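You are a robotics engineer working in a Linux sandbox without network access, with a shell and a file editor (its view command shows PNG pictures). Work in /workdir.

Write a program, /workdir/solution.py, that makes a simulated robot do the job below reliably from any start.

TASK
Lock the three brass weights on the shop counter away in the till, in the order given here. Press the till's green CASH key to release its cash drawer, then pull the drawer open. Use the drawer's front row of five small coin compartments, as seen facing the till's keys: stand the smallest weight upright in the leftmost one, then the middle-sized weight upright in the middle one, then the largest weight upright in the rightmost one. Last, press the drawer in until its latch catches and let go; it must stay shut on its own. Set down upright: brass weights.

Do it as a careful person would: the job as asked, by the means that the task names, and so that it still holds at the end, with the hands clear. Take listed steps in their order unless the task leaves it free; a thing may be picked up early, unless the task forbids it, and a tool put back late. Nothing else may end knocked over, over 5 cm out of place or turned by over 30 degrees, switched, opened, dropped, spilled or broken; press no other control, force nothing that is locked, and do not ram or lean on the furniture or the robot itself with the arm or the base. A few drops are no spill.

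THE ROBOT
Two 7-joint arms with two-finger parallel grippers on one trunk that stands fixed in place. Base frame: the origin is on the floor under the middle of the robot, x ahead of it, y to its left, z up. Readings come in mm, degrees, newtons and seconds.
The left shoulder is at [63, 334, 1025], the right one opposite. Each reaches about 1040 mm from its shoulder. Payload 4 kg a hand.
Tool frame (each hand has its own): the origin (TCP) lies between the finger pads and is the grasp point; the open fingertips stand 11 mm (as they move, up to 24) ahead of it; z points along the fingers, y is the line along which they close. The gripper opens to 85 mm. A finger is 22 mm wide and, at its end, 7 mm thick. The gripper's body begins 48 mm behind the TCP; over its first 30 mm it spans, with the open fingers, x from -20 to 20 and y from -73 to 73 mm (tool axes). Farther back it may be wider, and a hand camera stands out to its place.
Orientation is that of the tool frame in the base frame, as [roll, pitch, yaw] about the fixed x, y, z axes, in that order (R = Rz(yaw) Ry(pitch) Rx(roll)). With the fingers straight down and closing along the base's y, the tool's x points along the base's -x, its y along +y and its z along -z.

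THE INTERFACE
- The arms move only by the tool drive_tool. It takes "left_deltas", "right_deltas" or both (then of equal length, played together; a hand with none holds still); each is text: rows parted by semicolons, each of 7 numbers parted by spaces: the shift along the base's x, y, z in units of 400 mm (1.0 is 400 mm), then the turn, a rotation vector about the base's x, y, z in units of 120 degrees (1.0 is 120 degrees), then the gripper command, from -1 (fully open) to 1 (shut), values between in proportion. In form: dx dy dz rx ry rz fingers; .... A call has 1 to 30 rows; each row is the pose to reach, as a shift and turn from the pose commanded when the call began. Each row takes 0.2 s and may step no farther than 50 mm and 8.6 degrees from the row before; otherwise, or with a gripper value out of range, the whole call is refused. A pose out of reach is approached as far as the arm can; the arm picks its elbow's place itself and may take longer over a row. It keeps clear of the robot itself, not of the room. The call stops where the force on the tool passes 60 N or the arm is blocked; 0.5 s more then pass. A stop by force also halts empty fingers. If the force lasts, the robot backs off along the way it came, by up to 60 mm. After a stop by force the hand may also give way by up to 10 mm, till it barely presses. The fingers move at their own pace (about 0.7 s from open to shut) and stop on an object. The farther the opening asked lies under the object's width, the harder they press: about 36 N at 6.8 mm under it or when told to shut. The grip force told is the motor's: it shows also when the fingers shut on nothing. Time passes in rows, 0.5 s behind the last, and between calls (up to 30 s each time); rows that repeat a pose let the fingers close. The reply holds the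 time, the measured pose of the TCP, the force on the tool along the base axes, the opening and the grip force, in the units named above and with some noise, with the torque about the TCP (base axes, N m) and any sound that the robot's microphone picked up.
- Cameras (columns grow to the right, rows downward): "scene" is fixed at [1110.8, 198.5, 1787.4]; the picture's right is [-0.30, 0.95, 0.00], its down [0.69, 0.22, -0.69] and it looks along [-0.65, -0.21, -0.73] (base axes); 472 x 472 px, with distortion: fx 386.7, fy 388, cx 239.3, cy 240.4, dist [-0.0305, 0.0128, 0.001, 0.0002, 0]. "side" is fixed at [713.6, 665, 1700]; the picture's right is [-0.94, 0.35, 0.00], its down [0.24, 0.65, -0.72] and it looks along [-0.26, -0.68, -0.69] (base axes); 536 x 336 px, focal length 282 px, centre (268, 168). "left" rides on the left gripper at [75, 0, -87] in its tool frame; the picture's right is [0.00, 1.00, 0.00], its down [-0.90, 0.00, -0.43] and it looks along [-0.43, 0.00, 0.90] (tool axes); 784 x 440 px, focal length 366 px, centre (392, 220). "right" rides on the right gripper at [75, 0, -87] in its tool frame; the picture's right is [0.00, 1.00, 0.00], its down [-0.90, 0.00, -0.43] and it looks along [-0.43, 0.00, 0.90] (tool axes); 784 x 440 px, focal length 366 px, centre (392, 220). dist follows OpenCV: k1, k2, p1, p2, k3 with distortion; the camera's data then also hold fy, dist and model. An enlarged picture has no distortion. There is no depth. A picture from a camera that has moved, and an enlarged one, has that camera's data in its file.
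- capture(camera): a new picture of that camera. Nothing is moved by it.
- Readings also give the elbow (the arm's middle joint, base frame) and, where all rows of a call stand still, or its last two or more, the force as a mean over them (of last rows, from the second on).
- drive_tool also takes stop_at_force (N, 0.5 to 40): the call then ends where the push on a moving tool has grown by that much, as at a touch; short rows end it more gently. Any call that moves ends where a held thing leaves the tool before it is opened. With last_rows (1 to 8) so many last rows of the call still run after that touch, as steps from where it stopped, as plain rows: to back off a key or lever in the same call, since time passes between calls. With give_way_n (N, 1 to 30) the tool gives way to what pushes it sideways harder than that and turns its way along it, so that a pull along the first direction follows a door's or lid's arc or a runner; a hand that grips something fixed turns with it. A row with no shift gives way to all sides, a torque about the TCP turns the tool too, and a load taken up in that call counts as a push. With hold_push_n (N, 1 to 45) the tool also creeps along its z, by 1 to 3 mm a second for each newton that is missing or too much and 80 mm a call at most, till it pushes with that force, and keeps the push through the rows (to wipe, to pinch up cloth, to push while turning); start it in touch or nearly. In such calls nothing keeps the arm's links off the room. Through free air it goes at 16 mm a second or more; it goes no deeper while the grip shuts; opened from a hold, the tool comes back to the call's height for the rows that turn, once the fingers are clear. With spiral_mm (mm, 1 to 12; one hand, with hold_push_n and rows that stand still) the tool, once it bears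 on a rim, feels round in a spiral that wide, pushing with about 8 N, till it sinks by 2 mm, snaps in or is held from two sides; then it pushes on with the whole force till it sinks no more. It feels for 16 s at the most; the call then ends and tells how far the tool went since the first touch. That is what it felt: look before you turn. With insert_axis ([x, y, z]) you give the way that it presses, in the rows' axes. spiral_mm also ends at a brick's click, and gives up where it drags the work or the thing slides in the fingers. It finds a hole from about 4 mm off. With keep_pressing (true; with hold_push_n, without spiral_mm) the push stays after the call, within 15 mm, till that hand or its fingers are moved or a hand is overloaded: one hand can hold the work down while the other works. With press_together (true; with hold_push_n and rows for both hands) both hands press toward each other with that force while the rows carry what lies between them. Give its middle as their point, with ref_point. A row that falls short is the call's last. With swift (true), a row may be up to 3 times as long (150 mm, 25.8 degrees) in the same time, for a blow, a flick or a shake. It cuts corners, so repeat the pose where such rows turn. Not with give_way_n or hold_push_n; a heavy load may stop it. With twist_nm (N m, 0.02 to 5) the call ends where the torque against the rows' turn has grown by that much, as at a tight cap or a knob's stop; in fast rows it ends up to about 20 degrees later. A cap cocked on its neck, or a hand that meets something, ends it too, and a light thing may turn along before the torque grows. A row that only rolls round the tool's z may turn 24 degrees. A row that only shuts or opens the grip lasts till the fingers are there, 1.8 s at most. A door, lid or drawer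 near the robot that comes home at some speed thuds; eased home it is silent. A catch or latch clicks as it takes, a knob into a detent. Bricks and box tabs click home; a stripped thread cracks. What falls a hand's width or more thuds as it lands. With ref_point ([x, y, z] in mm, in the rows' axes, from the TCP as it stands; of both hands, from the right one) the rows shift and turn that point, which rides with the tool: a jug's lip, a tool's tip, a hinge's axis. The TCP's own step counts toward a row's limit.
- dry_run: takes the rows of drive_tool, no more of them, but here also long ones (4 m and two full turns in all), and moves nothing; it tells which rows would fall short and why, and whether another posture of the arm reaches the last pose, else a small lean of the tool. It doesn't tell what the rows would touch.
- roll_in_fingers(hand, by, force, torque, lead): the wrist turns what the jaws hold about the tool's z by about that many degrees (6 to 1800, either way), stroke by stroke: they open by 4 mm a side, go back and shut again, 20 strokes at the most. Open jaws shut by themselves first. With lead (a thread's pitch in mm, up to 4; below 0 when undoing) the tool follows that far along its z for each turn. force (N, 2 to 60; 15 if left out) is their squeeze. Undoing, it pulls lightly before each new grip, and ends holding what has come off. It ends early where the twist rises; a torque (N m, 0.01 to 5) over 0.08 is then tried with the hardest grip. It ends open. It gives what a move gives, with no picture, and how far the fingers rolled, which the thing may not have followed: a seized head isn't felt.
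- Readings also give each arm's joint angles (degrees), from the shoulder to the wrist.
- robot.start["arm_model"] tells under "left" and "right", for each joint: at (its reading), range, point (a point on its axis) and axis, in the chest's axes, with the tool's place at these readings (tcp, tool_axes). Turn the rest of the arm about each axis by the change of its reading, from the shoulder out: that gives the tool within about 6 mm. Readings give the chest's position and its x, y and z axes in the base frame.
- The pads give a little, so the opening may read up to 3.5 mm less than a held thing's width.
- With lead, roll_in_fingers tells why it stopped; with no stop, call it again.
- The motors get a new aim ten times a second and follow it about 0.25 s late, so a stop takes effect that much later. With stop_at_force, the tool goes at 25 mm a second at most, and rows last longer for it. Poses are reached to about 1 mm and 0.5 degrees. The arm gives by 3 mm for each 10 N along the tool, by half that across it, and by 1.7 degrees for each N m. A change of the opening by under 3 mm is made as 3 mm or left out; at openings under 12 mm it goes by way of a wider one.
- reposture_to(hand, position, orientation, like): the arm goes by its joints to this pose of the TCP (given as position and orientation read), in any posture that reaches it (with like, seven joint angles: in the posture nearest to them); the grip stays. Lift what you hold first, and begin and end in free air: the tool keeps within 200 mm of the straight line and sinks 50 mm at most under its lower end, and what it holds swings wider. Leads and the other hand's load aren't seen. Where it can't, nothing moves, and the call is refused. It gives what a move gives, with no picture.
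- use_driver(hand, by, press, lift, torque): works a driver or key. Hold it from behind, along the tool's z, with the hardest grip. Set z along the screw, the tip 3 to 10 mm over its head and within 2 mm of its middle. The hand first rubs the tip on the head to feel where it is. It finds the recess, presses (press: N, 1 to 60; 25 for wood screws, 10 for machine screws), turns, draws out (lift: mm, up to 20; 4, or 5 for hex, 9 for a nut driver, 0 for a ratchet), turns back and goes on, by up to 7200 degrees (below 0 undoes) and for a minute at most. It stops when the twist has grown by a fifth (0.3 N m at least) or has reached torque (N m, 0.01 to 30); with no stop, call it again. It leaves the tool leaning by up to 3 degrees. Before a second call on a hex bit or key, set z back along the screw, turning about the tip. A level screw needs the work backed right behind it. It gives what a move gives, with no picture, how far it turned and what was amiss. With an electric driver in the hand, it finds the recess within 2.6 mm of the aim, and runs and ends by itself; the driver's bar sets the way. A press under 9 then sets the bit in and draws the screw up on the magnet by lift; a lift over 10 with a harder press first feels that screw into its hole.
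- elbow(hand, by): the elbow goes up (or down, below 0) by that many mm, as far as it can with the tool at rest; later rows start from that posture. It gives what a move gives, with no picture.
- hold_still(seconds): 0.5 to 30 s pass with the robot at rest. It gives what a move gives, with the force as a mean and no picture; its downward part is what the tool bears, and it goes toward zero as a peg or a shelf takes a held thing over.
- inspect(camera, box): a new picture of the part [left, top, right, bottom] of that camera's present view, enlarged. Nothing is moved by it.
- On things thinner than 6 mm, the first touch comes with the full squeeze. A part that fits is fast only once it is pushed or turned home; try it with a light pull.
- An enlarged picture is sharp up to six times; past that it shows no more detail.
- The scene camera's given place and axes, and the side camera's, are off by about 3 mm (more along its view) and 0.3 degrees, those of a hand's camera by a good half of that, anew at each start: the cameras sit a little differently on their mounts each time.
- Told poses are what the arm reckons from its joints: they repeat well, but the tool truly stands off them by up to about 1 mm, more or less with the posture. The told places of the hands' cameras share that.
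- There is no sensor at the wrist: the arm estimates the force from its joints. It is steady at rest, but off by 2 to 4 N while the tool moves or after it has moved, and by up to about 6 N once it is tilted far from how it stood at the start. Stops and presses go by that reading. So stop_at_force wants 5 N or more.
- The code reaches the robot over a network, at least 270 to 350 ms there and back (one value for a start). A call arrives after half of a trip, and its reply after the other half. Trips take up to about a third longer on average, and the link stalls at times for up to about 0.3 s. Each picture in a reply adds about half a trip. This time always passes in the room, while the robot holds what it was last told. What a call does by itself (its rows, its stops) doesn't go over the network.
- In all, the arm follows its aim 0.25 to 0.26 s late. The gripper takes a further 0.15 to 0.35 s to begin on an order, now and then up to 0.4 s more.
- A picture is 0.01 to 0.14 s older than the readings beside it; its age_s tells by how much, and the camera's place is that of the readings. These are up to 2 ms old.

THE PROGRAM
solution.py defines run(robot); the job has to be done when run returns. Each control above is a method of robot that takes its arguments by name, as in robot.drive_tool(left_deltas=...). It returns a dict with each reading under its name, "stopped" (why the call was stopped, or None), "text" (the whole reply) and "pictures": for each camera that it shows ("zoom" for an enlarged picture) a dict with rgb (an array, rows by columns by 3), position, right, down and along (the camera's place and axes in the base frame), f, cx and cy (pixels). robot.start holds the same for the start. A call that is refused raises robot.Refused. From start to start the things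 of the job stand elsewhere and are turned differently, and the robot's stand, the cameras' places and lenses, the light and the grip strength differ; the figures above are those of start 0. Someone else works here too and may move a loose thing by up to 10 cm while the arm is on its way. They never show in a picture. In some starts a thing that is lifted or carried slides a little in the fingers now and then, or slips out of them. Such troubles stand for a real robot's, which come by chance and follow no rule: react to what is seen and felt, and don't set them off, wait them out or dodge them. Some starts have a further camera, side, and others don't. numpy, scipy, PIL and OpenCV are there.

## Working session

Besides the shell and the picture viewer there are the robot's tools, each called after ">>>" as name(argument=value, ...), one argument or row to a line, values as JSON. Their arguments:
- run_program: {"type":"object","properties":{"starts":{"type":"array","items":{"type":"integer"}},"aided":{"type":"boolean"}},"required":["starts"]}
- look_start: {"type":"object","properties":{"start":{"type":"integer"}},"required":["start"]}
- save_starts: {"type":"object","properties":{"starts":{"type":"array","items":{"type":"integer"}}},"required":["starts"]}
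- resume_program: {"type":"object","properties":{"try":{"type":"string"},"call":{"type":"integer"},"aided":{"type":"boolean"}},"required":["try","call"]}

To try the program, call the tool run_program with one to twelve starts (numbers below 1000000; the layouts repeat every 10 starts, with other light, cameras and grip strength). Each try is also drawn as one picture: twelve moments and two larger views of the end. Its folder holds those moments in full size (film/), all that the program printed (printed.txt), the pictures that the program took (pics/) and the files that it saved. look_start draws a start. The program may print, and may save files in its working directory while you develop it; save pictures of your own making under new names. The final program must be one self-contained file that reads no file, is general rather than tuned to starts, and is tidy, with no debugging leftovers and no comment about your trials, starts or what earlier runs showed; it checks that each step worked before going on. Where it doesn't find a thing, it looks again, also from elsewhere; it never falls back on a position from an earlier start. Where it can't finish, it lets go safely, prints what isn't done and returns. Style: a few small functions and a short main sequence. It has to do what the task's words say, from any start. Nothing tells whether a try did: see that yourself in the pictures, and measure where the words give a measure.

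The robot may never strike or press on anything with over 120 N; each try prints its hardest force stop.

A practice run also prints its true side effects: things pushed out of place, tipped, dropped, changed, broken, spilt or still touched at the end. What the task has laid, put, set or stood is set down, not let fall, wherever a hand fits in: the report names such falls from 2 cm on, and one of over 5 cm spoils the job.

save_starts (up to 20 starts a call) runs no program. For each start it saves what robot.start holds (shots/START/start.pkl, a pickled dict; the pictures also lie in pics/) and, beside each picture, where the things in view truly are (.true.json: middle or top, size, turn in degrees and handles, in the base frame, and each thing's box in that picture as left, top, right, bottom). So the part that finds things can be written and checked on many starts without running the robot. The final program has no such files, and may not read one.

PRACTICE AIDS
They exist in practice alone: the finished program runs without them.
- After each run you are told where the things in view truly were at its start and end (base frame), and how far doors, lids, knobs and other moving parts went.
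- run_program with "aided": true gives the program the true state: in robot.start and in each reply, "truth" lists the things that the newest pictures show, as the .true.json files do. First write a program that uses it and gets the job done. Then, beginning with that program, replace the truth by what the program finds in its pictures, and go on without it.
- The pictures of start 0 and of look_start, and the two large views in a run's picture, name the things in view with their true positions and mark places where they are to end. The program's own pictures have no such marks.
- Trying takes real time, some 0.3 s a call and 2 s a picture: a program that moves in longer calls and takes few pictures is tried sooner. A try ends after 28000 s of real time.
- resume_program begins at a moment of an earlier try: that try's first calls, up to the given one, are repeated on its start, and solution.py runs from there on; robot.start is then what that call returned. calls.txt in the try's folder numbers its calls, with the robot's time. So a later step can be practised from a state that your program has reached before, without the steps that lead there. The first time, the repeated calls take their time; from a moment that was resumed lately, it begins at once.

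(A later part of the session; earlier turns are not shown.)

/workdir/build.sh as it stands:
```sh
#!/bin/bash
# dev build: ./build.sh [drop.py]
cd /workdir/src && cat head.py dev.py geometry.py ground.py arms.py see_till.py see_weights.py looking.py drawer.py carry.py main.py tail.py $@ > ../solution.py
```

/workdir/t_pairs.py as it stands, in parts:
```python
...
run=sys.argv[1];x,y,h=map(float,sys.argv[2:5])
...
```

>>> run_program(
  starts=[50,51,52,53,54,55,56,57,58,59],
)

```text
start 50: the program ran to its end; ended at 446 s after 149 calls; force stops 0; side effects: none; picture: runs/020_start50/film.png
truly, at the start (base frame, mm): till cash key middle [667.0, -289.0, 1034.0], slid to -0.0 (shut 0.0, open 2.0); till cash drawer middle [715.0, -170.0, 916.0], slid to 0.0 (shut 0.0, open 300.0); small brass weight middle [670.0, 69.0, 897.0], turned 90.0 degrees; left till coin slot top [633.0, -45.0, 903.0], turned -90.0 degrees; middle brass weight middle [650.0, 359.0, 902.0], turned 90.0 degrees; large brass weight middle [650.0, 269.0, 910.0], turned 90.0 degrees; right till coin slot top [633.0, -295.0, 903.0], turned -90.0 degrees
truly, at the end (base frame, mm): till cash key middle [667.0, -289.0, 1034.0], slid to -0.0 (shut 0.0, open 2.0); till cash drawer middle [715.0, -170.0, 916.0], slid to -0.0 (shut 0.0, open 300.0); small brass weight middle [636.0, -44.0, 920.0], turned 76.0 degrees; middle brass weight middle [640.0, -170.0, 925.0], turned 91.0 degrees; large brass weight middle [631.0, -295.0, 933.0], turned 59.0 degrees; till one key middle [690.0, -145.0, 1041.0], slid to -0.0 (shut 0.0, open 2.0); till five key middle [713.0, -169.0, 1048.0], slid to -0.0 (shut 0.0, open 2.0); till void key middle [736.0, -289.0, 1056.0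], slid to -0.0 (shut 0.0, open 2.0); rubber stamp middle [640.0, 169.0, 919.0], turned 90.0 degrees
truly, parts that move: till cash key slides from 0 (shut) to 2 (open) mm: -0 at the start, -0 to 1.4 on the way, -0 at the end; till cash drawer slides from 0 (shut) to 300 (open) mm: 0 at the start, 0 to 220.4 on the way, -0 at the end; till five key slides from 0 (shut) to 2 (open) mm: -0 at the start, -0 to -0 on the way, -0 at the end; till one key slides from 0 (shut) to 2 (open) mm: -0 at the start, -0 to -0 on the way, -0 at the end; till void key slides from 0 (shut) to 2 (open) mm: -0 at the start, -0 to -0 on the way, -0 at the end; shop counter fourth drawer slides from 0 (shut) to 340 (open) mm: 0 at the start, 0 to 0 on the way, 0 at the end; shop counter third drawer slides from 0 (shut) to 340 (open) mm: 0 at the start, 0 to 0 on the way, 0 at the end

start 51: the program ran to its end; ended at 429 s after 148 calls; force stops 0; side effects: none; picture: runs/020_start51/film.png
truly, at the start (base frame, mm): till cash key middle [717.0, -339.0, 1034.0], slid to -0.0 (shut 0.0, open 2.0); till cash drawer middle [765.0, -220.0, 916.0], slid to 0.0 (shut 0.0, open 300.0); small brass weight middle [720.0, 10.0, 897.0], turned 90.0 degrees; middle brass weight middle [700.0, 300.0, 902.0], turned 90.0 degrees; large brass weight middle [700.0, 210.0, 910.0], turned 90.0 degrees
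truly, at the end (base frame, mm): till cash key middle [717.0, -339.0, 1034.0], slid to -0.0 (shut 0.0, open 2.0); till cash drawer middle [765.0, -220.0, 916.0], slid to -0.0 (shut 0.0, open 300.0); small brass weight middle [687.0, -94.0, 920.0], turned 46.0 degrees; middle brass weight middle [692.0, -220.0, 925.0], turned 59.0 degrees; third till coin slot top [683.0, -220.0, 903.0], turned -90.0 degrees; large brass weight middle [683.0, -346.0, 933.0], turned 60.0 degrees; right till coin slot top [683.0, -345.0, 903.0], turned -90.0 degrees; till one key middle [740.0, -195.0, 1041.0], slid to -0.0 (shut 0.0, open 2.0); till five key middle [763.0, -219.0, 1048.0], slid to -0.0 (shut 0.0, open 2.0); till void key middle [786.0, -339.0, 1056.0], slid to -0.0 (shut 0.0, open 2.0); rubber stamp middle [690.0, 110.0, 919.0], turned 90.0 degrees
truly, parts that move: till cash key slides from 0 (shut) to 2 (open) mm: -0 at the start, -0 to 2 on the way, -0 at the end; till cash drawer slides from 0 (shut) to 300 (open) mm: 0 at the start, 0 to 221.1 on the way, -0 at the end; till one key slides from 0 (shut) to 2 (open) mm: -0 at the start, -0 to -0 on the way, -0 at the end; till five key slides from 0 (shut) to 2 (open) mm: -0 at the start, -0 to -0 on the way, -0 at the end; till void key slides from 0 (shut) to 2 (open) mm: -0 at the start, -0 to -0 on the way, -0 at the end; shop counter fourth drawer slides from 0 (shut) to 340 (open) mm: 0 at the start, 0 to 0 on the way, 0 at the end; shop counter third drawer slides from 0 (shut) to 340 (open) mm: 0 at the start, 0 to 0 on the way, 0 at the end

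start 52: the program ran to its end; ended at 1822 s after 692 calls; force stops 0; side effects: weight tipped; picture: runs/020_start52/film.png
truly, at the start (base frame, mm): till cash key middle [617.0, -289.0, 1034.0], slid to -0.0 (shut 0.0, open 2.0); till cash drawer middle [665.0, -170.0, 916.0], slid to 0.0 (shut 0.0, open 300.0); small brass weight middle [620.0, 83.0, 897.0], turned 90.0 degrees; middle brass weight middle [600.0, 373.0, 902.0], turned 90.0 degrees; large brass weight middle [600.0, 283.0, 910.0], turned 90.0 degrees; till one key middle [640.0, -145.0, 1041.0], slid to -0.0 (shut 0.0, open 2.0); till five key middle [663.0, -169.0, 1048.0], slid to -0.0 (shut 0.0, open 2.0); rubber stamp middle [590.0, 183.0, 919.0], turned 90.0 degrees
truly, at the end (base frame, mm): till cash key middle [617.0, -289.0, 1034.0], slid to -0.0 (shut 0.0, open 2.0); till cash drawer middle [446.0, -170.0, 916.0], slid to 219.0 (shut 0.0, open 300.0); small brass weight middle [367.0, -44.0, 920.0], turned 90.0 degrees; left till coin slot top [363.0, -45.0, 903.0], turned -90.0 degrees; middle brass weight middle [370.0, -170.0, 925.0], turned 96.0 degrees; third till coin slot top [363.0, -170.0, 903.0], turned -90.0 degrees; large brass weight middle [625.0, 97.0, 900.0], turned 71.0 degrees; right till coin slot top [363.0, -295.0, 903.0], turned -90.0 degrees; till one key middle [640.0, -145.0, 1041.0], slid to -0.0 (shut 0.0, open 2.0); rubber stamp middle [586.0, 191.0, 919.0], turned 91.0 degrees; till five key middle [663.0, -169.0, 1048.0], slid to -0.0 (shut 0.0, open 2.0); tongs middle [764.0, 198.0, 895.0], turned 180.0 degrees; till void key middle [686.0, -289.0, 1056.0], slid to -0.0 (shut 0.0, open 2.0); shop counter fourth drawer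 middle [691.0, -3.0, 750.0], slid to 0.0 (shut 0.0, open 340.0)
truly, parts that move: till cash key slides from 0 (shut) to 2 (open) mm: -0 at the start, -0 to 1.4 on the way, -0 at the end; till cash drawer slides from 0 (shut) to 300 (open) mm: 0 at the start, 0 to 220.5 on the way, 219 at the end; till one key slides from 0 (shut) to 2 (open) mm: -0 at the start, -0 to -0 on the way, -0 at the end; till five key slides from 0 (shut) to 2 (open) mm: -0 at the start, -0 to -0 on the way, -0 at the end; till void key slides from 0 (shut) to 2 (open) mm: -0 at the start, -0 to -0 on the way, -0 at the end; shop counter fourth drawer slides from 0 (shut) to 340 (open) mm: 0 at the start, 0 to 0 on the way, 0 at the end; shop counter third drawer slides from 0 (shut) to 340 (open) mm: 0 at the start, 0 to 0 on the way, 0 at the end
Stopped, since the large weight could not be made to stand in its compartment. Not done: stand the largest weight in the rightmost compartment; press the drawer shut.

start 53: the program ran to its end; ended at 452 s after 154 calls; force stops 0; side effects: none; picture: runs/020_start53/film.png
truly, at the start (base frame, mm): till cash key middle [667.0, -339.0, 1034.0], slid to -0.0 (shut 0.0, open 2.0); till cash drawer middle [715.0, -220.0, 916.0], slid to 0.0 (shut 0.0, open 300.0); small brass weight middle [670.0, 150.0, 897.0], turned 90.0 degrees; middle brass weight middle [650.0, 440.0, 902.0], turned 90.0 degrees; third till coin slot top [632.0, -220.0, 903.0], turned -90.0 degrees; large brass weight middle [650.0, 350.0, 910.0], turned 90.0 degrees; right till coin slot top [632.0, -345.0, 903.0], turned -90.0 degrees
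truly, at the end (base frame, mm): till cash key middle [667.0, -339.0, 1034.0], slid to -0.0 (shut 0.0, open 2.0); till cash drawer middle [715.0, -220.0, 916.0], slid to -0.0 (shut 0.0, open 300.0); small brass weight middle [636.0, -95.0, 920.0], turned 90.0 degrees; left till coin slot top [633.0, -95.0, 903.0], turned -90.0 degrees; middle brass weight middle [639.0, -221.0, 925.0], turned 59.0 degrees; large brass weight middle [630.0, -346.0, 933.0], turned 59.0 degrees; till one key middle [690.0, -195.0, 1041.0], slid to -0.0 (shut 0.0, open 2.0); till five key middle [713.0, -219.0, 1048.0], slid to -0.0 (shut 0.0, open 2.0); till void key middle [736.0, -339.0, 1056.0], slid to -0.0 (shut 0.0, open 2.0)
truly, parts that move: till cash key slides from 0 (shut) to 2 (open) mm: -0 at the start, -0 to 1.5 on the way, -0 at the end; till cash drawer slides from 0 (shut) to 300 (open) mm: 0 at the start, 0 to 219.7 on the way, -0 at the end; till one key slides from 0 (shut) to 2 (open) mm: -0 at the start, -0 to -0 on the way, -0 at the end; till five key slides from 0 (shut) to 2 (open) mm: -0 at the start, -0 to -0 on the way, -0 at the end; till void key slides from 0 (shut) to 2 (open) mm: -0 at the start, -0 to -0 on the way, -0 at the end; shop counter fourth drawer slides from 0 (shut) to 340 (open) mm: 0 at the start, 0 to 0 on the way, 0 at the end; shop counter third drawer slides from 0 (shut) to 340 (open) mm: 0 at the start, 0 to 0 on the way, 0 at the end

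start 54: the program ran to its end; ended at 446 s after 151 calls; force stops 0; side effects: none; picture: runs/020_start54/film.png
truly, at the start (base frame, mm): till cash key middle [676.0, 267.0, 1034.0], slid to -0.0 (shut 0.0, open 2.0); till cash drawer middle [626.0, 385.0, 916.0], slid to 0.0 (shut 0.0, open 300.0); small brass weight middle [445.0, 502.0, 897.0], turned 135.0 degrees; middle brass weight middle [226.0, 693.0, 902.0], turned 135.0 degrees; large brass weight middle [290.0, 629.0, 910.0], turned 135.0 degrees; till one key middle [590.0, 385.0, 1041.0], slid to -0.0 (shut 0.0, open 2.0); till five key middle [624.0, 385.0, 1048.0], slid to -0.0 (shut 0.0, open 2.0); rubber stamp middle [354.0, 552.0, 919.0], turned 135.0 degrees
truly, at the end (base frame, mm): till cash key middle [676.0, 267.0, 1034.0], slid to -0.0 (shut 0.0, open 2.0); till cash drawer middle [626.0, 385.0, 916.0], slid to -0.0 (shut 0.0, open 300.0); small brass weight middle [481.0, 417.0, 920.0], turned -15.0 degrees; middle brass weight middle [571.0, 333.0, 925.0], turned 135.0 degrees; third till coin slot top [567.0, 327.0, 903.0], turned -45.0 degrees; large brass weight middle [656.0, 238.0, 933.0], turned 136.0 degrees; right till coin slot top [656.0, 239.0, 903.0], turned -45.0 degrees; till one key middle [590.0, 385.0, 1041.0], slid to -0.0 (shut 0.0, open 2.0); till five key middle [624.0, 385.0, 1048.0], slid to -0.0 (shut 0.0, open 2.0); till void key middle [725.0, 316.0, 1056.0], slid to -0.0 (shut 0.0, open 2.0)
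truly, parts that move: till cash key slides from 0 (shut) to 2 (open) mm: -0 at the start, -0 to 1.4 on the way, -0 at the end; till cash drawer slides from 0 (shut) to 300 (open) mm: 0 at the start, 0 to 219.4 on the way, -0 at the end; till one key slides from 0 (shut) to 2 (open) mm: -0 at the start, -0 to -0 on the way, -0 at the end; till five key slides from 0 (shut) to 2 (open) mm: -0 at the start, -0 to -0 on the way, -0 at the end; till void key slides from 0 (shut) to 2 (open) mm: -0 at the start, -0 to -0 on the way, -0 at the end; shop counter fourth drawer slides from 0 (shut) to 340 (open) mm: 0 at the start, 0 to 0 on the way, 0 at the end

start 55: the program ran to its end; ended at 520 s after 179 calls; force stops 0; side effects: none; picture: runs/020_start55/film.png
truly, at the start (base frame, mm): till cash key middle [667.0, -289.0, 1034.0], slid to -0.0 (shut 0.0, open 2.0); till cash drawer middle [715.0, -170.0, 916.0], slid to 0.0 (shut 0.0, open 300.0); small brass weight middle [670.0, 162.0, 897.0], turned 90.0 degrees; middle brass weight middle [650.0, 452.0, 902.0], turned 90.0 degrees; third till coin slot top [632.0, -170.0, 903.0], turned -90.0 degrees; large brass weight middle [650.0, 362.0, 910.0], turned 90.0 degrees; right till coin slot top [632.0, -295.0, 903.0], turned -90.0 degrees; till one key middle [690.0, -145.0, 1041.0], slid to -0.0 (shut 0.0, open 2.0); till five key middle [713.0, -169.0, 1048.0], slid to -0.0 (shut 0.0, open 2.0)
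truly, at the end (base frame, mm): till cash key middle [667.0, -289.0, 1034.0], slid to -0.0 (shut 0.0, open 2.0); till cash drawer middle [715.0, -170.0, 916.0], slid to -0.0 (shut 0.0, open 300.0); small brass weight middle [636.0, -44.0, 920.0], turned 52.0 degrees; middle brass weight middle [639.0, -170.0, 925.0], turned 91.0 degrees; large brass weight middle [631.0, -295.0, 933.0], turned 60.0 degrees; till one key middle [690.0, -145.0, 1041.0], slid to -0.0 (shut 0.0, open 2.0); till five key middle [713.0, -169.0, 1048.0], slid to -0.0 (shut 0.0, open 2.0); till void key middle [736.0, -289.0, 1056.0], slid to -0.0 (shut 0.0, open 2.0)
truly, parts that move: till cash key slides from 0 (shut) to 2 (open) mm: -0 at the start, -0 to 1.5 on the way, -0 at the end; till cash drawer slides from 0 (shut) to 300 (open) mm: 0 at the start, 0 to 215.5 on the way, -0 at the end; till one key slides from 0 (shut) to 2 (open) mm: -0 at the start, -0 to -0 on the way, -0 at the end; till five key slides from 0 (shut) to 2 (open) mm: -0 at the start, -0 to -0 on the way, -0 at the end; till void key slides from 0 (shut) to 2 (open) mm: -0 at the start, -0 to -0 on the way, -0 at the end; shop counter fourth drawer slides from 0 (shut) to 340 (open) mm: 0 at the start, 0 to 0 on the way, 0 at the end; next customer button slides from 0 (shut) to 4 (open) mm: -0 at the start, -0 to -0 on the way, -0 at the end; queue back button slides from 0 (shut) to 4 (open) mm: -0 at the start, -0 to -0 on the way, -0 at the end

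start 56: the program ran to its end; ended at 448 s after 154 calls; force stops 0; side effects: none; picture: runs/020_start56/film.png
truly, at the start (base frame, mm): till cash key middle [717.0, -389.0, 1034.0], slid to -0.0 (shut 0.0, open 2.0); till cash drawer middle [765.0, -270.0, 916.0], slid to 0.0 (shut 0.0, open 300.0); small brass weight middle [720.0, 113.0, 897.0], turned 90.0 degrees; middle brass weight middle [700.0, 403.0, 902.0], turned 90.0 degrees; large brass weight middle [700.0, 313.0, 910.0], turned 90.0 degrees; rubber stamp middle [690.0, 213.0, 919.0], turned 90.0 degrees
truly, at the end (base frame, mm): till cash key middle [717.0, -389.0, 1034.0], slid to -0.0 (shut 0.0, open 2.0); till cash drawer middle [765.0, -270.0, 916.0], slid to -0.0 (shut 0.0, open 300.0); small brass weight middle [686.0, -144.0, 920.0], turned 46.0 degrees; middle brass weight middle [682.0, -270.0, 925.0], turned 45.0 degrees; large brass weight middle [691.0, -395.0, 933.0], turned 75.0 degrees; till one key middle [740.0, -245.0, 1041.0], slid to -0.0 (shut 0.0, open 2.0); till five key middle [763.0, -269.0, 1048.0], slid to -0.0 (shut 0.0, open 2.0); till void key middle [786.0, -389.0, 1056.0], slid to -0.0 (shut 0.0, open 2.0)
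truly, parts that move: till cash key slides from 0 (shut) to 2 (open) mm: -0 at the start, -0 to 1.4 on the way, -0 at the end; till cash drawer slides from 0 (shut) to 300 (open) mm: 0 at the start, 0 to 221.4 on the way, -0 at the end; till one key slides from 0 (shut) to 2 (open) mm: -0 at the start, -0 to -0 on the way, -0 at the end; till five key slides from 0 (shut) to 2 (open) mm: -0 at the start, -0 to -0 on the way, -0 at the end; till void key slides from 0 (shut) to 2 (open) mm: -0 at the start, -0 to -0 on the way, -0 at the end; shop counter fourth drawer slides from 0 (shut) to 340 (open) mm: 0 at the start, 0 to 0 on the way, 0 at the end; shop counter third drawer slides from 0 (shut) to 340 (open) mm: 0 at the start, 0 to 0 on the way, 0 at the end

start 57: the program ran to its end; ended at 476 s after 156 calls; force stops 0; side effects: none; picture: runs/020_start57/film.png
truly, at the start (base frame, mm): till cash key middle [617.0, -289.0, 1034.0], slid to -0.0 (shut 0.0, open 2.0); till cash drawer middle [665.0, -170.0, 916.0], slid to 0.0 (shut 0.0, open 300.0); small brass weight middle [620.0, 238.0, 897.0], turned 90.0 degrees; middle brass weight middle [600.0, 528.0, 902.0], turned 90.0 degrees; large brass weight middle [600.0, 438.0, 910.0], turned 90.0 degrees; till one key middle [640.0, -145.0, 1041.0], slid to -0.0 (shut 0.0, open 2.0); till five key middle [663.0, -169.0, 1048.0], slid to -0.0 (shut 0.0, open 2.0); till void key middle [686.0, -289.0, 1056.0], slid to -0.0 (shut 0.0, open 2.0)
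truly, at the end (base frame, mm): till cash key middle [617.0, -289.0, 1034.0], slid to -0.0 (shut 0.0, open 2.0); till cash drawer middle [665.0, -170.0, 916.0], slid to -0.0 (shut 0.0, open 300.0); small brass weight middle [585.0, -45.0, 920.0], turned 90.0 degrees; middle brass weight middle [590.0, -171.0, 925.0], turned 90.0 degrees; large brass weight middle [586.0, -295.0, 933.0], turned 60.0 degrees; till one key middle [640.0, -145.0, 1041.0], slid to -0.0 (shut 0.0, open 2.0); till five key middle [663.0, -169.0, 1048.0], slid to -0.0 (shut 0.0, open 2.0); till void key middle [686.0, -289.0, 1056.0], slid to -0.0 (shut 0.0, open 2.0)
truly, parts that move: till cash key slides from 0 (shut) to 2 (open) mm: -0 at the start, -0 to 1.6 on the way, -0 at the end; till cash drawer slides from 0 (shut) to 300 (open) mm: 0 at the start, 0 to 220 on the way, -0 at the end; till one key slides from 0 (shut) to 2 (open) mm: -0 at the start, -0 to -0 on the way, -0 at the end; till five key slides from 0 (shut) to 2 (open) mm: -0 at the start, -0 to -0 on the way, -0 at the end; till void key slides from 0 (shut) to 2 (open) mm: -0 at the start, -0 to -0 on the way, -0 at the end; shop counter fourth drawer slides from 0 (shut) to 340 (open) mm: 0 at the start, 0 to 0 on the way, 0 at the end; shop counter third drawer slides from 0 (shut) to 340 (open) mm: 0 at the start, 0 to 0 on the way, 0 at the end

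start 58: the program ran to its end; ended at 426 s after 148 calls; force stops 0; side effects: none; picture: runs/020_start58/film.png
truly, at the start (base frame, mm): till cash key middle [747.0, 267.0, 1034.0], slid to -0.0 (shut 0.0, open 2.0); till cash drawer middle [697.0, 385.0, 916.0], slid to 0.0 (shut 0.0, open 300.0); small brass weight middle [515.0, 503.0, 897.0], turned 135.0 degrees; middle brass weight middle [296.0, 694.0, 902.0], turned 135.0 degrees; large brass weight middle [359.0, 631.0, 910.0], turned 135.0 degrees; till one key middle [661.0, 385.0, 1041.0], slid to -0.0 (shut 0.0, open 2.0); rubber stamp middle [423.0, 553.0, 919.0], turned 135.0 degrees; till five key middle [694.0, 385.0, 1048.0], slid to -0.0 (shut 0.0, open 2.0)
truly, at the end (base frame, mm): till cash key middle [747.0, 267.0, 1034.0], slid to -0.0 (shut 0.0, open 2.0); till cash drawer middle [697.0, 385.0, 916.0], slid to -0.0 (shut 0.0, open 300.0); middle brass weight middle [644.0, 331.0, 925.0], turned 134.0 degrees; large brass weight middle [726.0, 239.0, 933.0], turned 135.0 degrees; till one key middle [661.0, 385.0, 1041.0], slid to -0.0 (shut 0.0, open 2.0); till five key middle [694.0, 385.0, 1048.0], slid to -0.0 (shut 0.0, open 2.0); till void key middle [795.0, 316.0, 1056.0], slid to -0.0 (shut 0.0, open 2.0); rubber stamp middle [423.0, 553.0, 919.0], turned 135.0 degrees
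truly, parts that move: till cash key slides from 0 (shut) to 2 (open) mm: -0 at the start, -0 to 1.5 on the way, -0 at the end; till cash drawer slides from 0 (shut) to 300 (open) mm: 0 at the start, 0 to 219.9 on the way, -0 at the end; till one key slides from 0 (shut) to 2 (open) mm: -0 at the start, -0 to -0 on the way, -0 at the end; till five key slides from 0 (shut) to 2 (open) mm: -0 at the start, -0 to -0 on the way, -0 at the end; till void key slides from 0 (shut) to 2 (open) mm: -0 at the start, -0 to -0 on the way, -0 at the end; shop counter fourth drawer slides from 0 (shut) to 340 (open) mm: 0 at the start, 0 to 0 on the way, 0 at the end

start 59: the program ran to its end; ended at 484 s after 156 calls; force stops 0; side effects: none; picture: runs/020_start59/film.png
truly, at the start (base frame, mm): till cash key middle [617.0, -389.0, 1034.0], slid to -0.0 (shut 0.0, open 2.0); till cash drawer middle [665.0, -270.0, 916.0], slid to 0.0 (shut 0.0, open 300.0); small brass weight middle [620.0, 105.0, 897.0], turned 90.0 degrees; middle brass weight middle [600.0, 395.0, 902.0], turned 90.0 degrees; large brass weight middle [600.0, 305.0, 910.0], turned 90.0 degrees; rubber stamp middle [590.0, 205.0, 919.0], turned 90.0 degrees
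truly, at the end (base frame, mm): till cash key middle [617.0, -389.0, 1034.0], slid to -0.0 (shut 0.0, open 2.0); till cash drawer middle [665.0, -270.0, 916.0], slid to -0.0 (shut 0.0, open 300.0); small brass weight middle [585.0, -146.0, 920.0], turned 90.0 degrees; left till coin slot top [583.0, -145.0, 903.0], turned -90.0 degrees; middle brass weight middle [586.0, -272.0, 925.0], turned 62.0 degrees; large brass weight middle [582.0, -397.0, 933.0], turned 67.0 degrees; till one key middle [640.0, -245.0, 1041.0], slid to -0.0 (shut 0.0, open 2.0); till five key middle [663.0, -269.0, 1048.0], slid to -0.0 (shut 0.0, open 2.0); till void key middle [686.0, -389.0, 1056.0], slid to -0.0 (shut 0.0, open 2.0)
truly, parts that move: till cash key slides from 0 (shut) to 2 (open) mm: -0 at the start, -0 to 1.5 on the way, -0 at the end; till cash drawer slides from 0 (shut) to 300 (open) mm: 0 at the start, 0 to 219.2 on the way, -0 at the end; till one key slides from 0 (shut) to 2 (open) mm: -0 at the start, -0 to -0 on the way, -0 at the end; till five key slides from 0 (shut) to 2 (open) mm: -0 at the start, -0 to -0 on the way, -0 at the end; till void key slides from 0 (shut) to 2 (open) mm: -0 at the start, -0 to -0 on the way, -0 at the end; shop counter fourth drawer slides from 0 (shut) to 340 (open) mm: 0 at the start, 0 to 0 on the way, 0 at the end; shop counter third drawer slides from 0 (shut) to 340 (open) mm: 0 at the start, 0 to 0 on the way, 0 at the end
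```

View /workdir/runs/020_start52/film.png

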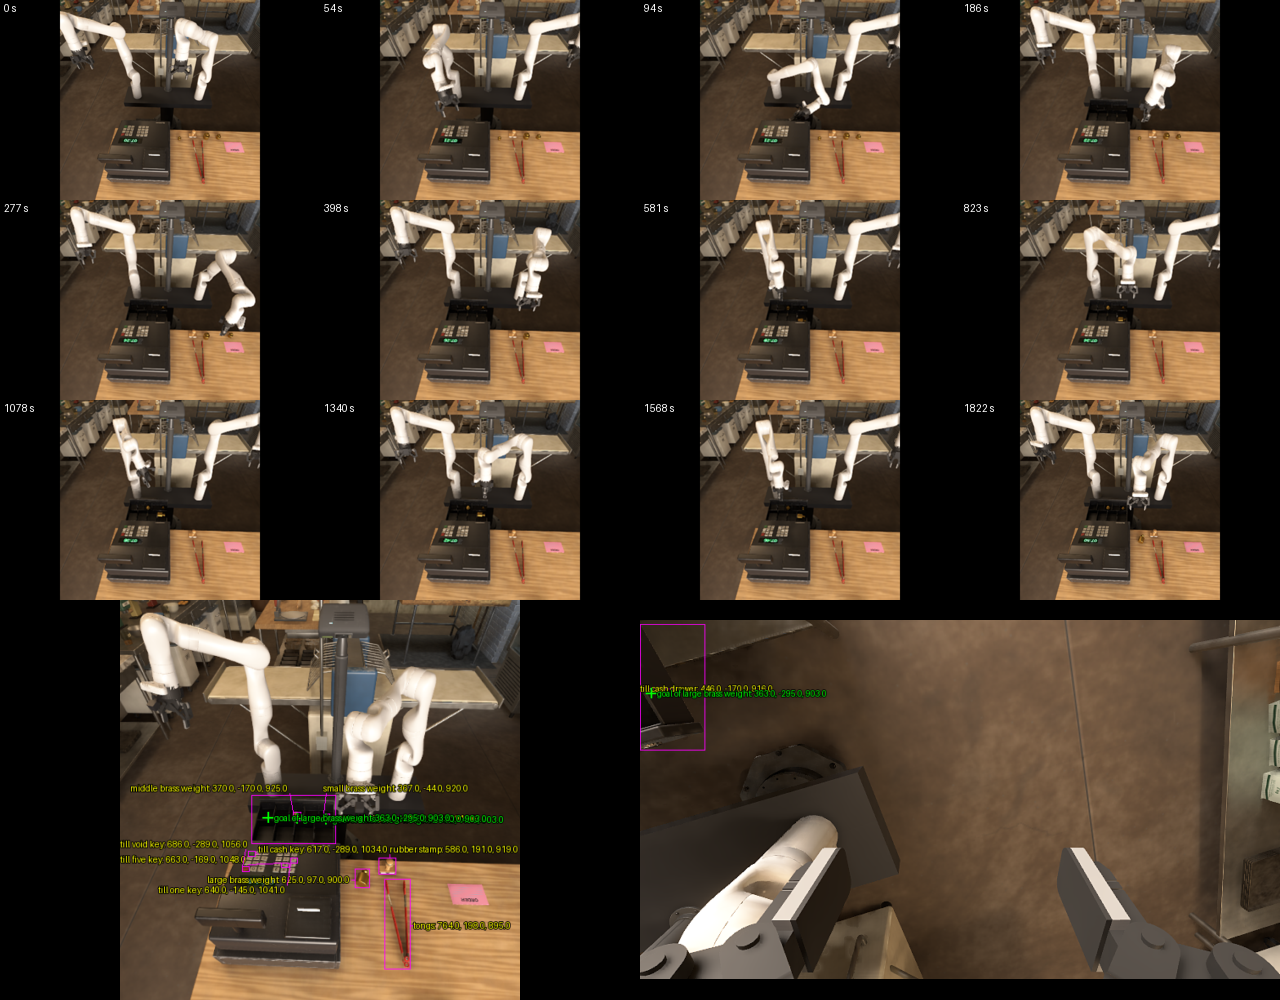

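```bash
cd /workdir; cat runs/020_start52/printed.txt; ls runs/020_start52/pics | wc -l; head -c 1500 runs/020_start52/calls.txt; grep -n "" runs/020_start52/calls.txt | sed -n 125,260p | cut -c1-170; cat my/rec1.txt | tail -22 | cut -c1-250
```

```text
Stopped, since the large weight could not be made to stand in its compartment. Not done: stand the largest weight in the rightmost compartment; press the drawer shut.
214
1 4.9 s reposture_to
2 10.6 s reposture_to
3 10.9 s capture
4 19.7 s reposture_to
5 20.1 s capture
6 27.0 s reposture_to
7 27.4 s capture
8 36.8 s reposture_to
9 41.7 s reposture_to
10 42.0 s capture
11 54.0 s reposture_to
12 54.3 s capture
13 61.7 s reposture_to
14 62.0 s capture
15 67.7 s reposture_to
16 70.1 s drive_tool
17 71.3 s drive_tool
18 73.0 s drive_tool
19 76.0 s drive_tool
20 77.8 s drive_tool
21 83.1 s reposture_to
22 84.9 s drive_tool
23 86.1 s drive_tool
24 88.3 s drive_tool
25 90.9 s drive_tool
26 93.1 s drive_tool
27 94.3 s drive_tool
28 98.0 s drive_tool
29 99.6 s drive_tool
30 100.8 s drive_tool
31 102.3 s drive_tool
32 104.5 s drive_tool
33 112.7 s reposture_to
34 117.0 s reposture_to
35 118.8 s drive_tool
36 120.0 s drive_tool
37 122.0 s drive_tool
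38 124.4 s drive_tool
39 125.8 s drive_tool
40 127.0 s drive_tool
41 130.2 s drive_tool
42 131.6 s drive_tool
43 132.8 s drive_tool
44 134.2 s drive_tool
45 138.4 s drive_tool
46 146.0 s reposture_to
47 147.8 s drive_tool
48 149.0 s drive_tool
49 150.8 s drive_tool
50 151.1 s capture
51 153.2 s drive_tool
52 153.5 s capture
53 164.3 s drive_tool
54 165.4 s reposture_to
55 166.7 s drive_tool
56 167.0 s capture
57 169.2 s drive_tool
58 169.5 s capture
59 186.5 s reposture_to
60 187.9 s drive_tool
61 189.1 s drive_tool
62 190.9 s drive_tool
63 195.5 s drive_tool
64 195.8 s capture
65 198.2 s drive_tool
66 199.4 s drive_tool
67 204.9 s drive_tool
68 208.2 s drive_tool
69 209.6 s drive_tool
70 210.8 s drive_tool
71125:125 365.7 s drive_tool
126:126 366.1 s capture
127:127 373.1 s drive_tool
128:128 377.4 s reposture_to
129:129 381.1 s reposture_to
130:130 382.7 s drive_tool
131:131 383.9 s drive_tool
132:132 385.5 s drive_tool
133:133 385.8 s capture
134:134 387.7 s drive_tool
135:135 388.0 s capture
136:136 397.6 s drive_tool
137:137 404.0 s reposture_to
138:138 405.8 s drive_tool
139:139 407.0 s drive_tool
140:140 408.8 s drive_tool
141:141 413.4 s drive_tool
142:142 413.9 s capture
143:143 416.3 s drive_tool
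144:144 417.5 s drive_tool
145:145 424.2 s drive_tool
146:146 425.6 s drive_tool
147:147 426.9 s drive_tool
148:148 428.2 s drive_tool
149:149 432.9 s drive_tool
150:150 434.9 s reposture_to
151:151 436.5 s drive_tool
152:152 437.7 s drive_tool
153:153 439.3 s drive_tool
154:154 439.6 s capture
155:155 441.5 s drive_tool
156:156 441.8 s capture
157:157 457.4 s drive_tool
158:158 458.9 s reposture_to
159:159 460.5 s drive_tool
160:160 461.8 s drive_tool
161:161 463.8 s drive_tool
162:162 468.6 s drive_tool
163:163 469.0 s capture
164:164 470.7 s drive_tool
165:165 471.9 s drive_tool
166:166 474.2 s drive_tool
167:167 475.6 s drive_tool
168:168 476.8 s drive_tool
169:169 478.2 s drive_tool
170:170 480.4 s drive_tool
171:171 484.6 s reposture_to
172:172 488.1 s reposture_to
173:173 489.7 s drive_tool
174:174 490.9 s drive_tool
175:175 492.8 s drive_tool
176:176 495.0 s drive_tool
177:177 496.8 s drive_tool
178:178 498.0 s drive_tool
179:179 499.2 s drive_tool
180:180 500.6 s drive_tool
181:181 501.8 s drive_tool
182:182 503.4 s drive_tool
183:183 507.8 s drive_tool
184:184 513.6 s reposture_to
185:185 515.4 s drive_tool
186:186 516.6 s drive_tool
187:187 517.8 s drive_tool
188:188 518.1 s capture
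189:189 520.1 s drive_tool
190:190 520.4 s capture
191:191 528.9 s reposture_to
192:192 530.5 s drive_tool
193:193 530.8 s capture
194:194 532.8 s drive_tool
195:195 533.1 s capture
196:196 550.5 s drive_tool
197:197 552.1 s reposture_to
198:198 554.1 s drive_tool
199:199 555.3 s drive_tool
200:200 557.1 s drive_tool
201:201 561.3 s drive_tool
202:202 563.3 s drive_tool
203:203 565.7 s drive_tool
204:204 570.5 s reposture_to
205:205 572.3 s drive_tool
206:206 573.5 s drive_tool
207:207 575.3 s drive_tool
208:208 577.5 s drive_tool
209:209 579.3 s drive_tool
210:210 580.5 s drive_tool
211:211 581.7 s drive_tool
212:212 583.1 s drive_tool
213:213 584.4 s drive_tool
214:214 585.8 s drive_tool
215:215 589.6 s drive_tool
216:216 596.0 s reposture_to
217:217 597.6 s drive_tool
218:218 598.8 s drive_tool
219:219 600.4 s drive_tool
220:220 600.8 s capture
221:221 602.9 s drive_tool
222:222 603.1 s capture
223:223 611.0 s drive_tool
224:224 613.4 s reposture_to
225:225 614.6 s drive_tool
226:226 614.9 s capture
227:227 616.8 s drive_tool
228:228 617.1 s capture
229:229 626.1 s reposture_to
230:230 627.4 s drive_tool
231:231 627.7 s capture
232:232 629.6 s drive_tool
233:233 629.9 s capture
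234:234 645.2 s reposture_to
235:235 647.5 s drive_tool
236:236 648.7 s drive_tool
237:237 650.5 s drive_tool
238:238 654.7 s drive_tool
239:239 656.8 s drive_tool
240:240 659.1 s drive_tool
241:241 663.9 s reposture_to
242:242 665.8 s drive_tool
243:243 667.0 s drive_tool
244:244 668.8 s drive_tool
245:245 671.0 s drive_tool
246:246 672.8 s drive_tool
247:247 674.0 s drive_tool
248:248 675.2 s drive_tool
249:249 676.6 s drive_tool
250:250 677.8 s drive_tool
251:251 679.2 s drive_tool
252:252 683.9 s drive_tool
253:253 690.3 s reposture_to
254:254 692.1 s drive_tool
255:255 693.3 s drive_tool
256:256 694.9 s drive_tool
257:257 695.2 s capture
258:258 697.0 s drive_tool
259:259 697.4 s capture
260:260 702.9 s drive_tool
126 small top 5 ([75, 199], 339) DRAG ([86, 218], 339) DRAG ([97, 237], 339) w1.0+8l ([70, 410], 240) w1.0+24l ([110, 380], 'up') w1.0+24l ([-131, 125], 'up')
131 middle top 4 ([142, 221], 216) DRAG ([164, 221], 216) w1.5+8l ([220, 440], 210) w1.0+8l ([210, 480], 'up') w1.0+24l ([-135, 0], 'up')
140 middle coin 4 ([-120, -5], 337) w1.0+4l ([120, 240], 240) w1.5+24l ([150, 280], 210) w1.0+8r ([100, 240], 'up') w1.0+24l ([-131, 0], 'up')
141 middle coin 4 ([-151, -7], 69) DRAG ([-129, -7], 69) w1.0+8r ([-35, 39], 172) w1.0+8l ([220, 440], 120) w1.0+24l ([-135, 0], 'up')
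146 large coin 9 ([-139, 65], 25) DRAG ([-135, 65], 25) DRAG ([-131, 65], 25) DRAG ([-135, 65], 25) DRAG ([-131, 63], 25) DRAG ([-135, 65], 25)
154 small bay 4 ([-62, 16], 192) DRAG ([-51, 35], 192) w1.0+8l ([100, 570], 150) w1.0+24l ([100, 570], 'up') w1.0+24l ([-127, 125], 'up')
('bay', 'large') {2: 7, 3: 2}
('bay', 'middle') {2: 3, 3: 3}
('bay', 'small') {3: 4, 4: 1}
('bay0', 'large') {1: 11}
('bay0', 'middle') {1: 10, 2: 1}
('bay0', 'small') {1: 8}
('coin', 'large') {2: 2, 3: 2, 4: 2, 9: 2}
('coin', 'middle') {2: 1, 3: 3, 4: 2}
('coin', 'small') {3: 5, 4: 1}
('top', 'large') {1: 4, 2: 9}
('top', 'middle') {1: 8, 2: 6, 3: 1, 4: 1, 9: 1}
('top', 'small') {2: 2, 3: 7, 5: 1}
('top0', 'large') {1: 8}
('top0', 'middle') {1: 13}
('top0', 'small') {1: 9}
time 1699
```

```bash
cd /workdir && cat mont.py t_pairs.py; ls runs/020_start52/pics | grep png | tr '\n' ' '
```

```text
import sys,glob
from PIL import Image, ImageDraw
def mont(files,out,n=2,scale=1.0,gamma=1.0):
    ims=[Image.open(f).convert('RGB') for f in files]
    if gamma!=1: ims=[i.point(lambda v:int(255*(v/255)**gamma)) for i in ims]
    ims=[i.resize((int(i.width*scale),int(i.height*scale)),Image.LANCZOS) for i in ims]
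    w=max(i.width for i in ims);h=max(i.height for i in ims)
    M=Image.new('RGB',(w*n,h*((len(ims)-1+n)//n)))
    for k,i in enumerate(ims):
        ImageDraw.Draw(i).text((3,3),'/'.join(files[k].split('/')[-3::2]),fill=(0,255,255)); M.paste(i,((k%n)*w,(k//n)*h))
    M.save(out)
if __name__=='__main__':
    mont(sys.argv[5:],sys.argv[1],int(sys.argv[2]),float(sys.argv[3]),float(sys.argv[4]))
from lib import *
import os
run=sys.argv[1];x,y,h=map(float,sys.argv[2:5])
till=S.Till(np.array([x,y,880])-S.turn('z',h)@[169,0,0],h);till.out=220
fs=sorted(glob.glob(f'runs/{run}/pics/*t.png'));n=lambda f:int(os.path.basename(f)[:3])
pairs=[(a,b) for a,b in zip(fs,fs[1:]) if n(b)-n(a)==2 and n(a)>40]
g=S.Ground(till);ws=W();S.log=lambda *a:print(*a)
for a,b in pairs:
    print(n(a),n(b));vs=[mkview(a),mkview(b)];S.find_weights(vs,ws,g)
    if len(sys.argv)>5: print('   px',[v.project(np.array(eval(sys.argv[5]),float)).round() for v in vs])
000_left.png 000_right.png 000_scene.png 000_side.png 004_left.png 007_left.png 010_left.png 014_right.png 018_right.png 021_right.png 068_left.png 070_left.png 075_left.png 077_left.png 084_left.png 100_left.png 102_left.png 107_left.png 109_left.png 117_left.png 126_left.png 129_left.png 137_left.png 154_right.png 156_right.png 164_left.png 166_left.png 174_left.png 187_left.png 189_left.png 197_left.png 224_right.png 226_right.png 229_right.png 231_right.png 258_right.png 260_right.png 265_right.png 267_right.png 270_right.png 272_right.png 298_right.png 300_right.png 304_right.png 306_right.png 309_right.png 311_right.png 338_right.png 340_right.png 344_right.png 346_right.png 349_right.png 351_right.png 378_right.png 380_right.png 384_right.png 386_right.png 389_right.png 391_right.png 419_right.png 421_right.png 425_right.png 427_right.png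 430_right.png 432_right.png 441_left.png 467_right.png 469_right.png 473_right.png 475_right.png 483_left.png 504_right.png 506_right.png 510_right.png 512_right.png 519_left.png 539_right.png 542_right.png 546_right.png 548_right.png 552_right.png 554_right.png 563_left.png 583_right.png 585_right.png 590_right.png 592_right.png 600_left.png 621_right.png 623_right.png 627_right.png 629_right.png 656_right.png 658_right.png 662_right.png 664_right.png 672_left.png 698_right.png 700_right.png 704_right.png 706_right.png 713_left.png 726_left.png 728_left.png 735_left.png 747_left.png 749_left.png 
```

```bash
cd /workdir && P=runs/020_start52/pics; python mont.py my/a.png 4 0.5 0.6 $P/{174_left,187_left,197_left,226_right,260_right,300_right,340_right,380_right,421_right,441_left,469_right,483_left,506_right,519_left,542_right,563_left,585_right,600_left,623_right,658_right,672_left,700_right,713_left,728_left,735_left,749_left}.png; OMP_NUM_THREADS=1 python - <<'EOF' 2>&1 | cut -c1-200
import sys; sys.argv=['x','020_start52','665','-170','0']
import subprocess
subprocess.run('./build.sh')
src=open('t_pairs.py').read().replace("n(a)>40","n(a)>180").replace("S.log=lambda *a:print(*a)","S.log=lambda *a:print(*a[1:8]) if a[3]>40 else None")
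exec(src)
EOF
```

```text
187 189
[-24.8 105.8  58. ] 46 42.9 0.94 1.11 [-21.9 105.6  44. ] [-0.  1.  0.]
224 226
229 231
[ -3.3 117.8  52. ] 45 42.9 0.89 1.08 [ -0.8 117.3  44. ] [0. 1. 0.]
258 260
265 267
270 272
[ -3.7 118.9  55. ] 44 42.9 0.9 1.07 [ -0.1 117.2  44. ] [0. 1. 0.]
298 300
304 306
309 311
[ -2.1 118.2  61. ] 45 42.9 0.91 1.1 [ -0.2 117.4  44. ] [-0.  1.  0.]
338 340
344 346
349 351
[-15.2 118.6  55. ] 46 42.9 0.91 1.11 [-13.3 117.5  44. ] [0. 1. 0.]
378 380
384 386
389 391
[-15.6 119.2  52. ] 46 42.9 0.9 1.08 [-13.4 117.5  44. ] [0. 1. 0.]
419 421
425 427
430 432
[-28.3 119.6  52. ] 46 42.9 0.91 1.09 [-26.4 117.6  44. ] [0. 1. 0.]
467 469
[-66.7 108.   58. ] 40 42.9 0.91 1.0 [-63.3 106.7  44. ] [0. 1. 0.]
473 475
[-66.  109.6  58. ] 41 42.9 0.89 1.05 [-63.3 106.9  44. ] [0. 1. 0.]
504 506
[-64.7 108.   55. ] 41 42.9 0.91 0.96 [-63.3 106.6  44. ] [0. 1. 0.]
510 512
[-65.3 104.3  61. ] 39 42.9 0.9 1.04 [-62.7 106.6  44. ] [0. 1. 0.]
546 548
552 554
[-60.8 110.6  58. ] 43 42.9 0.9 1.08 [-59.6 109.4  44. ] [0. 1. 0.]
583 585
[-65.8 108.3  58. ] 43 42.9 0.9 1.0 [-61.9 106.2  44. ] [0.1 1.  0. ]
590 592
[-64.6 108.4  58. ] 41 42.9 0.89 1.06 [-62.7 106.6  44. ] [0. 1. 0.]
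621 623
[-62.5 109.   55. ] 42 42.9 0.89 1.05 [-62.  106.4  44. ] [0. 1. 0.]
627 629
[-64.3 108.8  58. ] 41 42.9 0.9 1.07 [-62.2 106.7  44. ] [0. 1. 0.]
656 658
[-50.3 109.2  55. ] 42 42.9 0.89 1.04 [-47.7 105.8  44. ] [0.1 1.  0. ]
662 664
[-48.4 108.8  55. ] 46 42.9 0.91 1.06 [-47.3 106.4  44. ] [0. 1. 0.]
698 700
704 706
[115.  288.4  28. ] 45 42.9 0.88 1.07 [121.3 285.8  21. ] [-0.3  1.   0. ]
726 728
[166.4 293.7  25. ] 45 42.9 0.81 0.99 [171.4 294.5  21. ] [-0.5  0.9  0. ]
747 749
[137.3 265.9  25. ] 53 42.9 0.96 1.25 [136.8 266.4  21. ] [-0.9  0.3  0. ]
```

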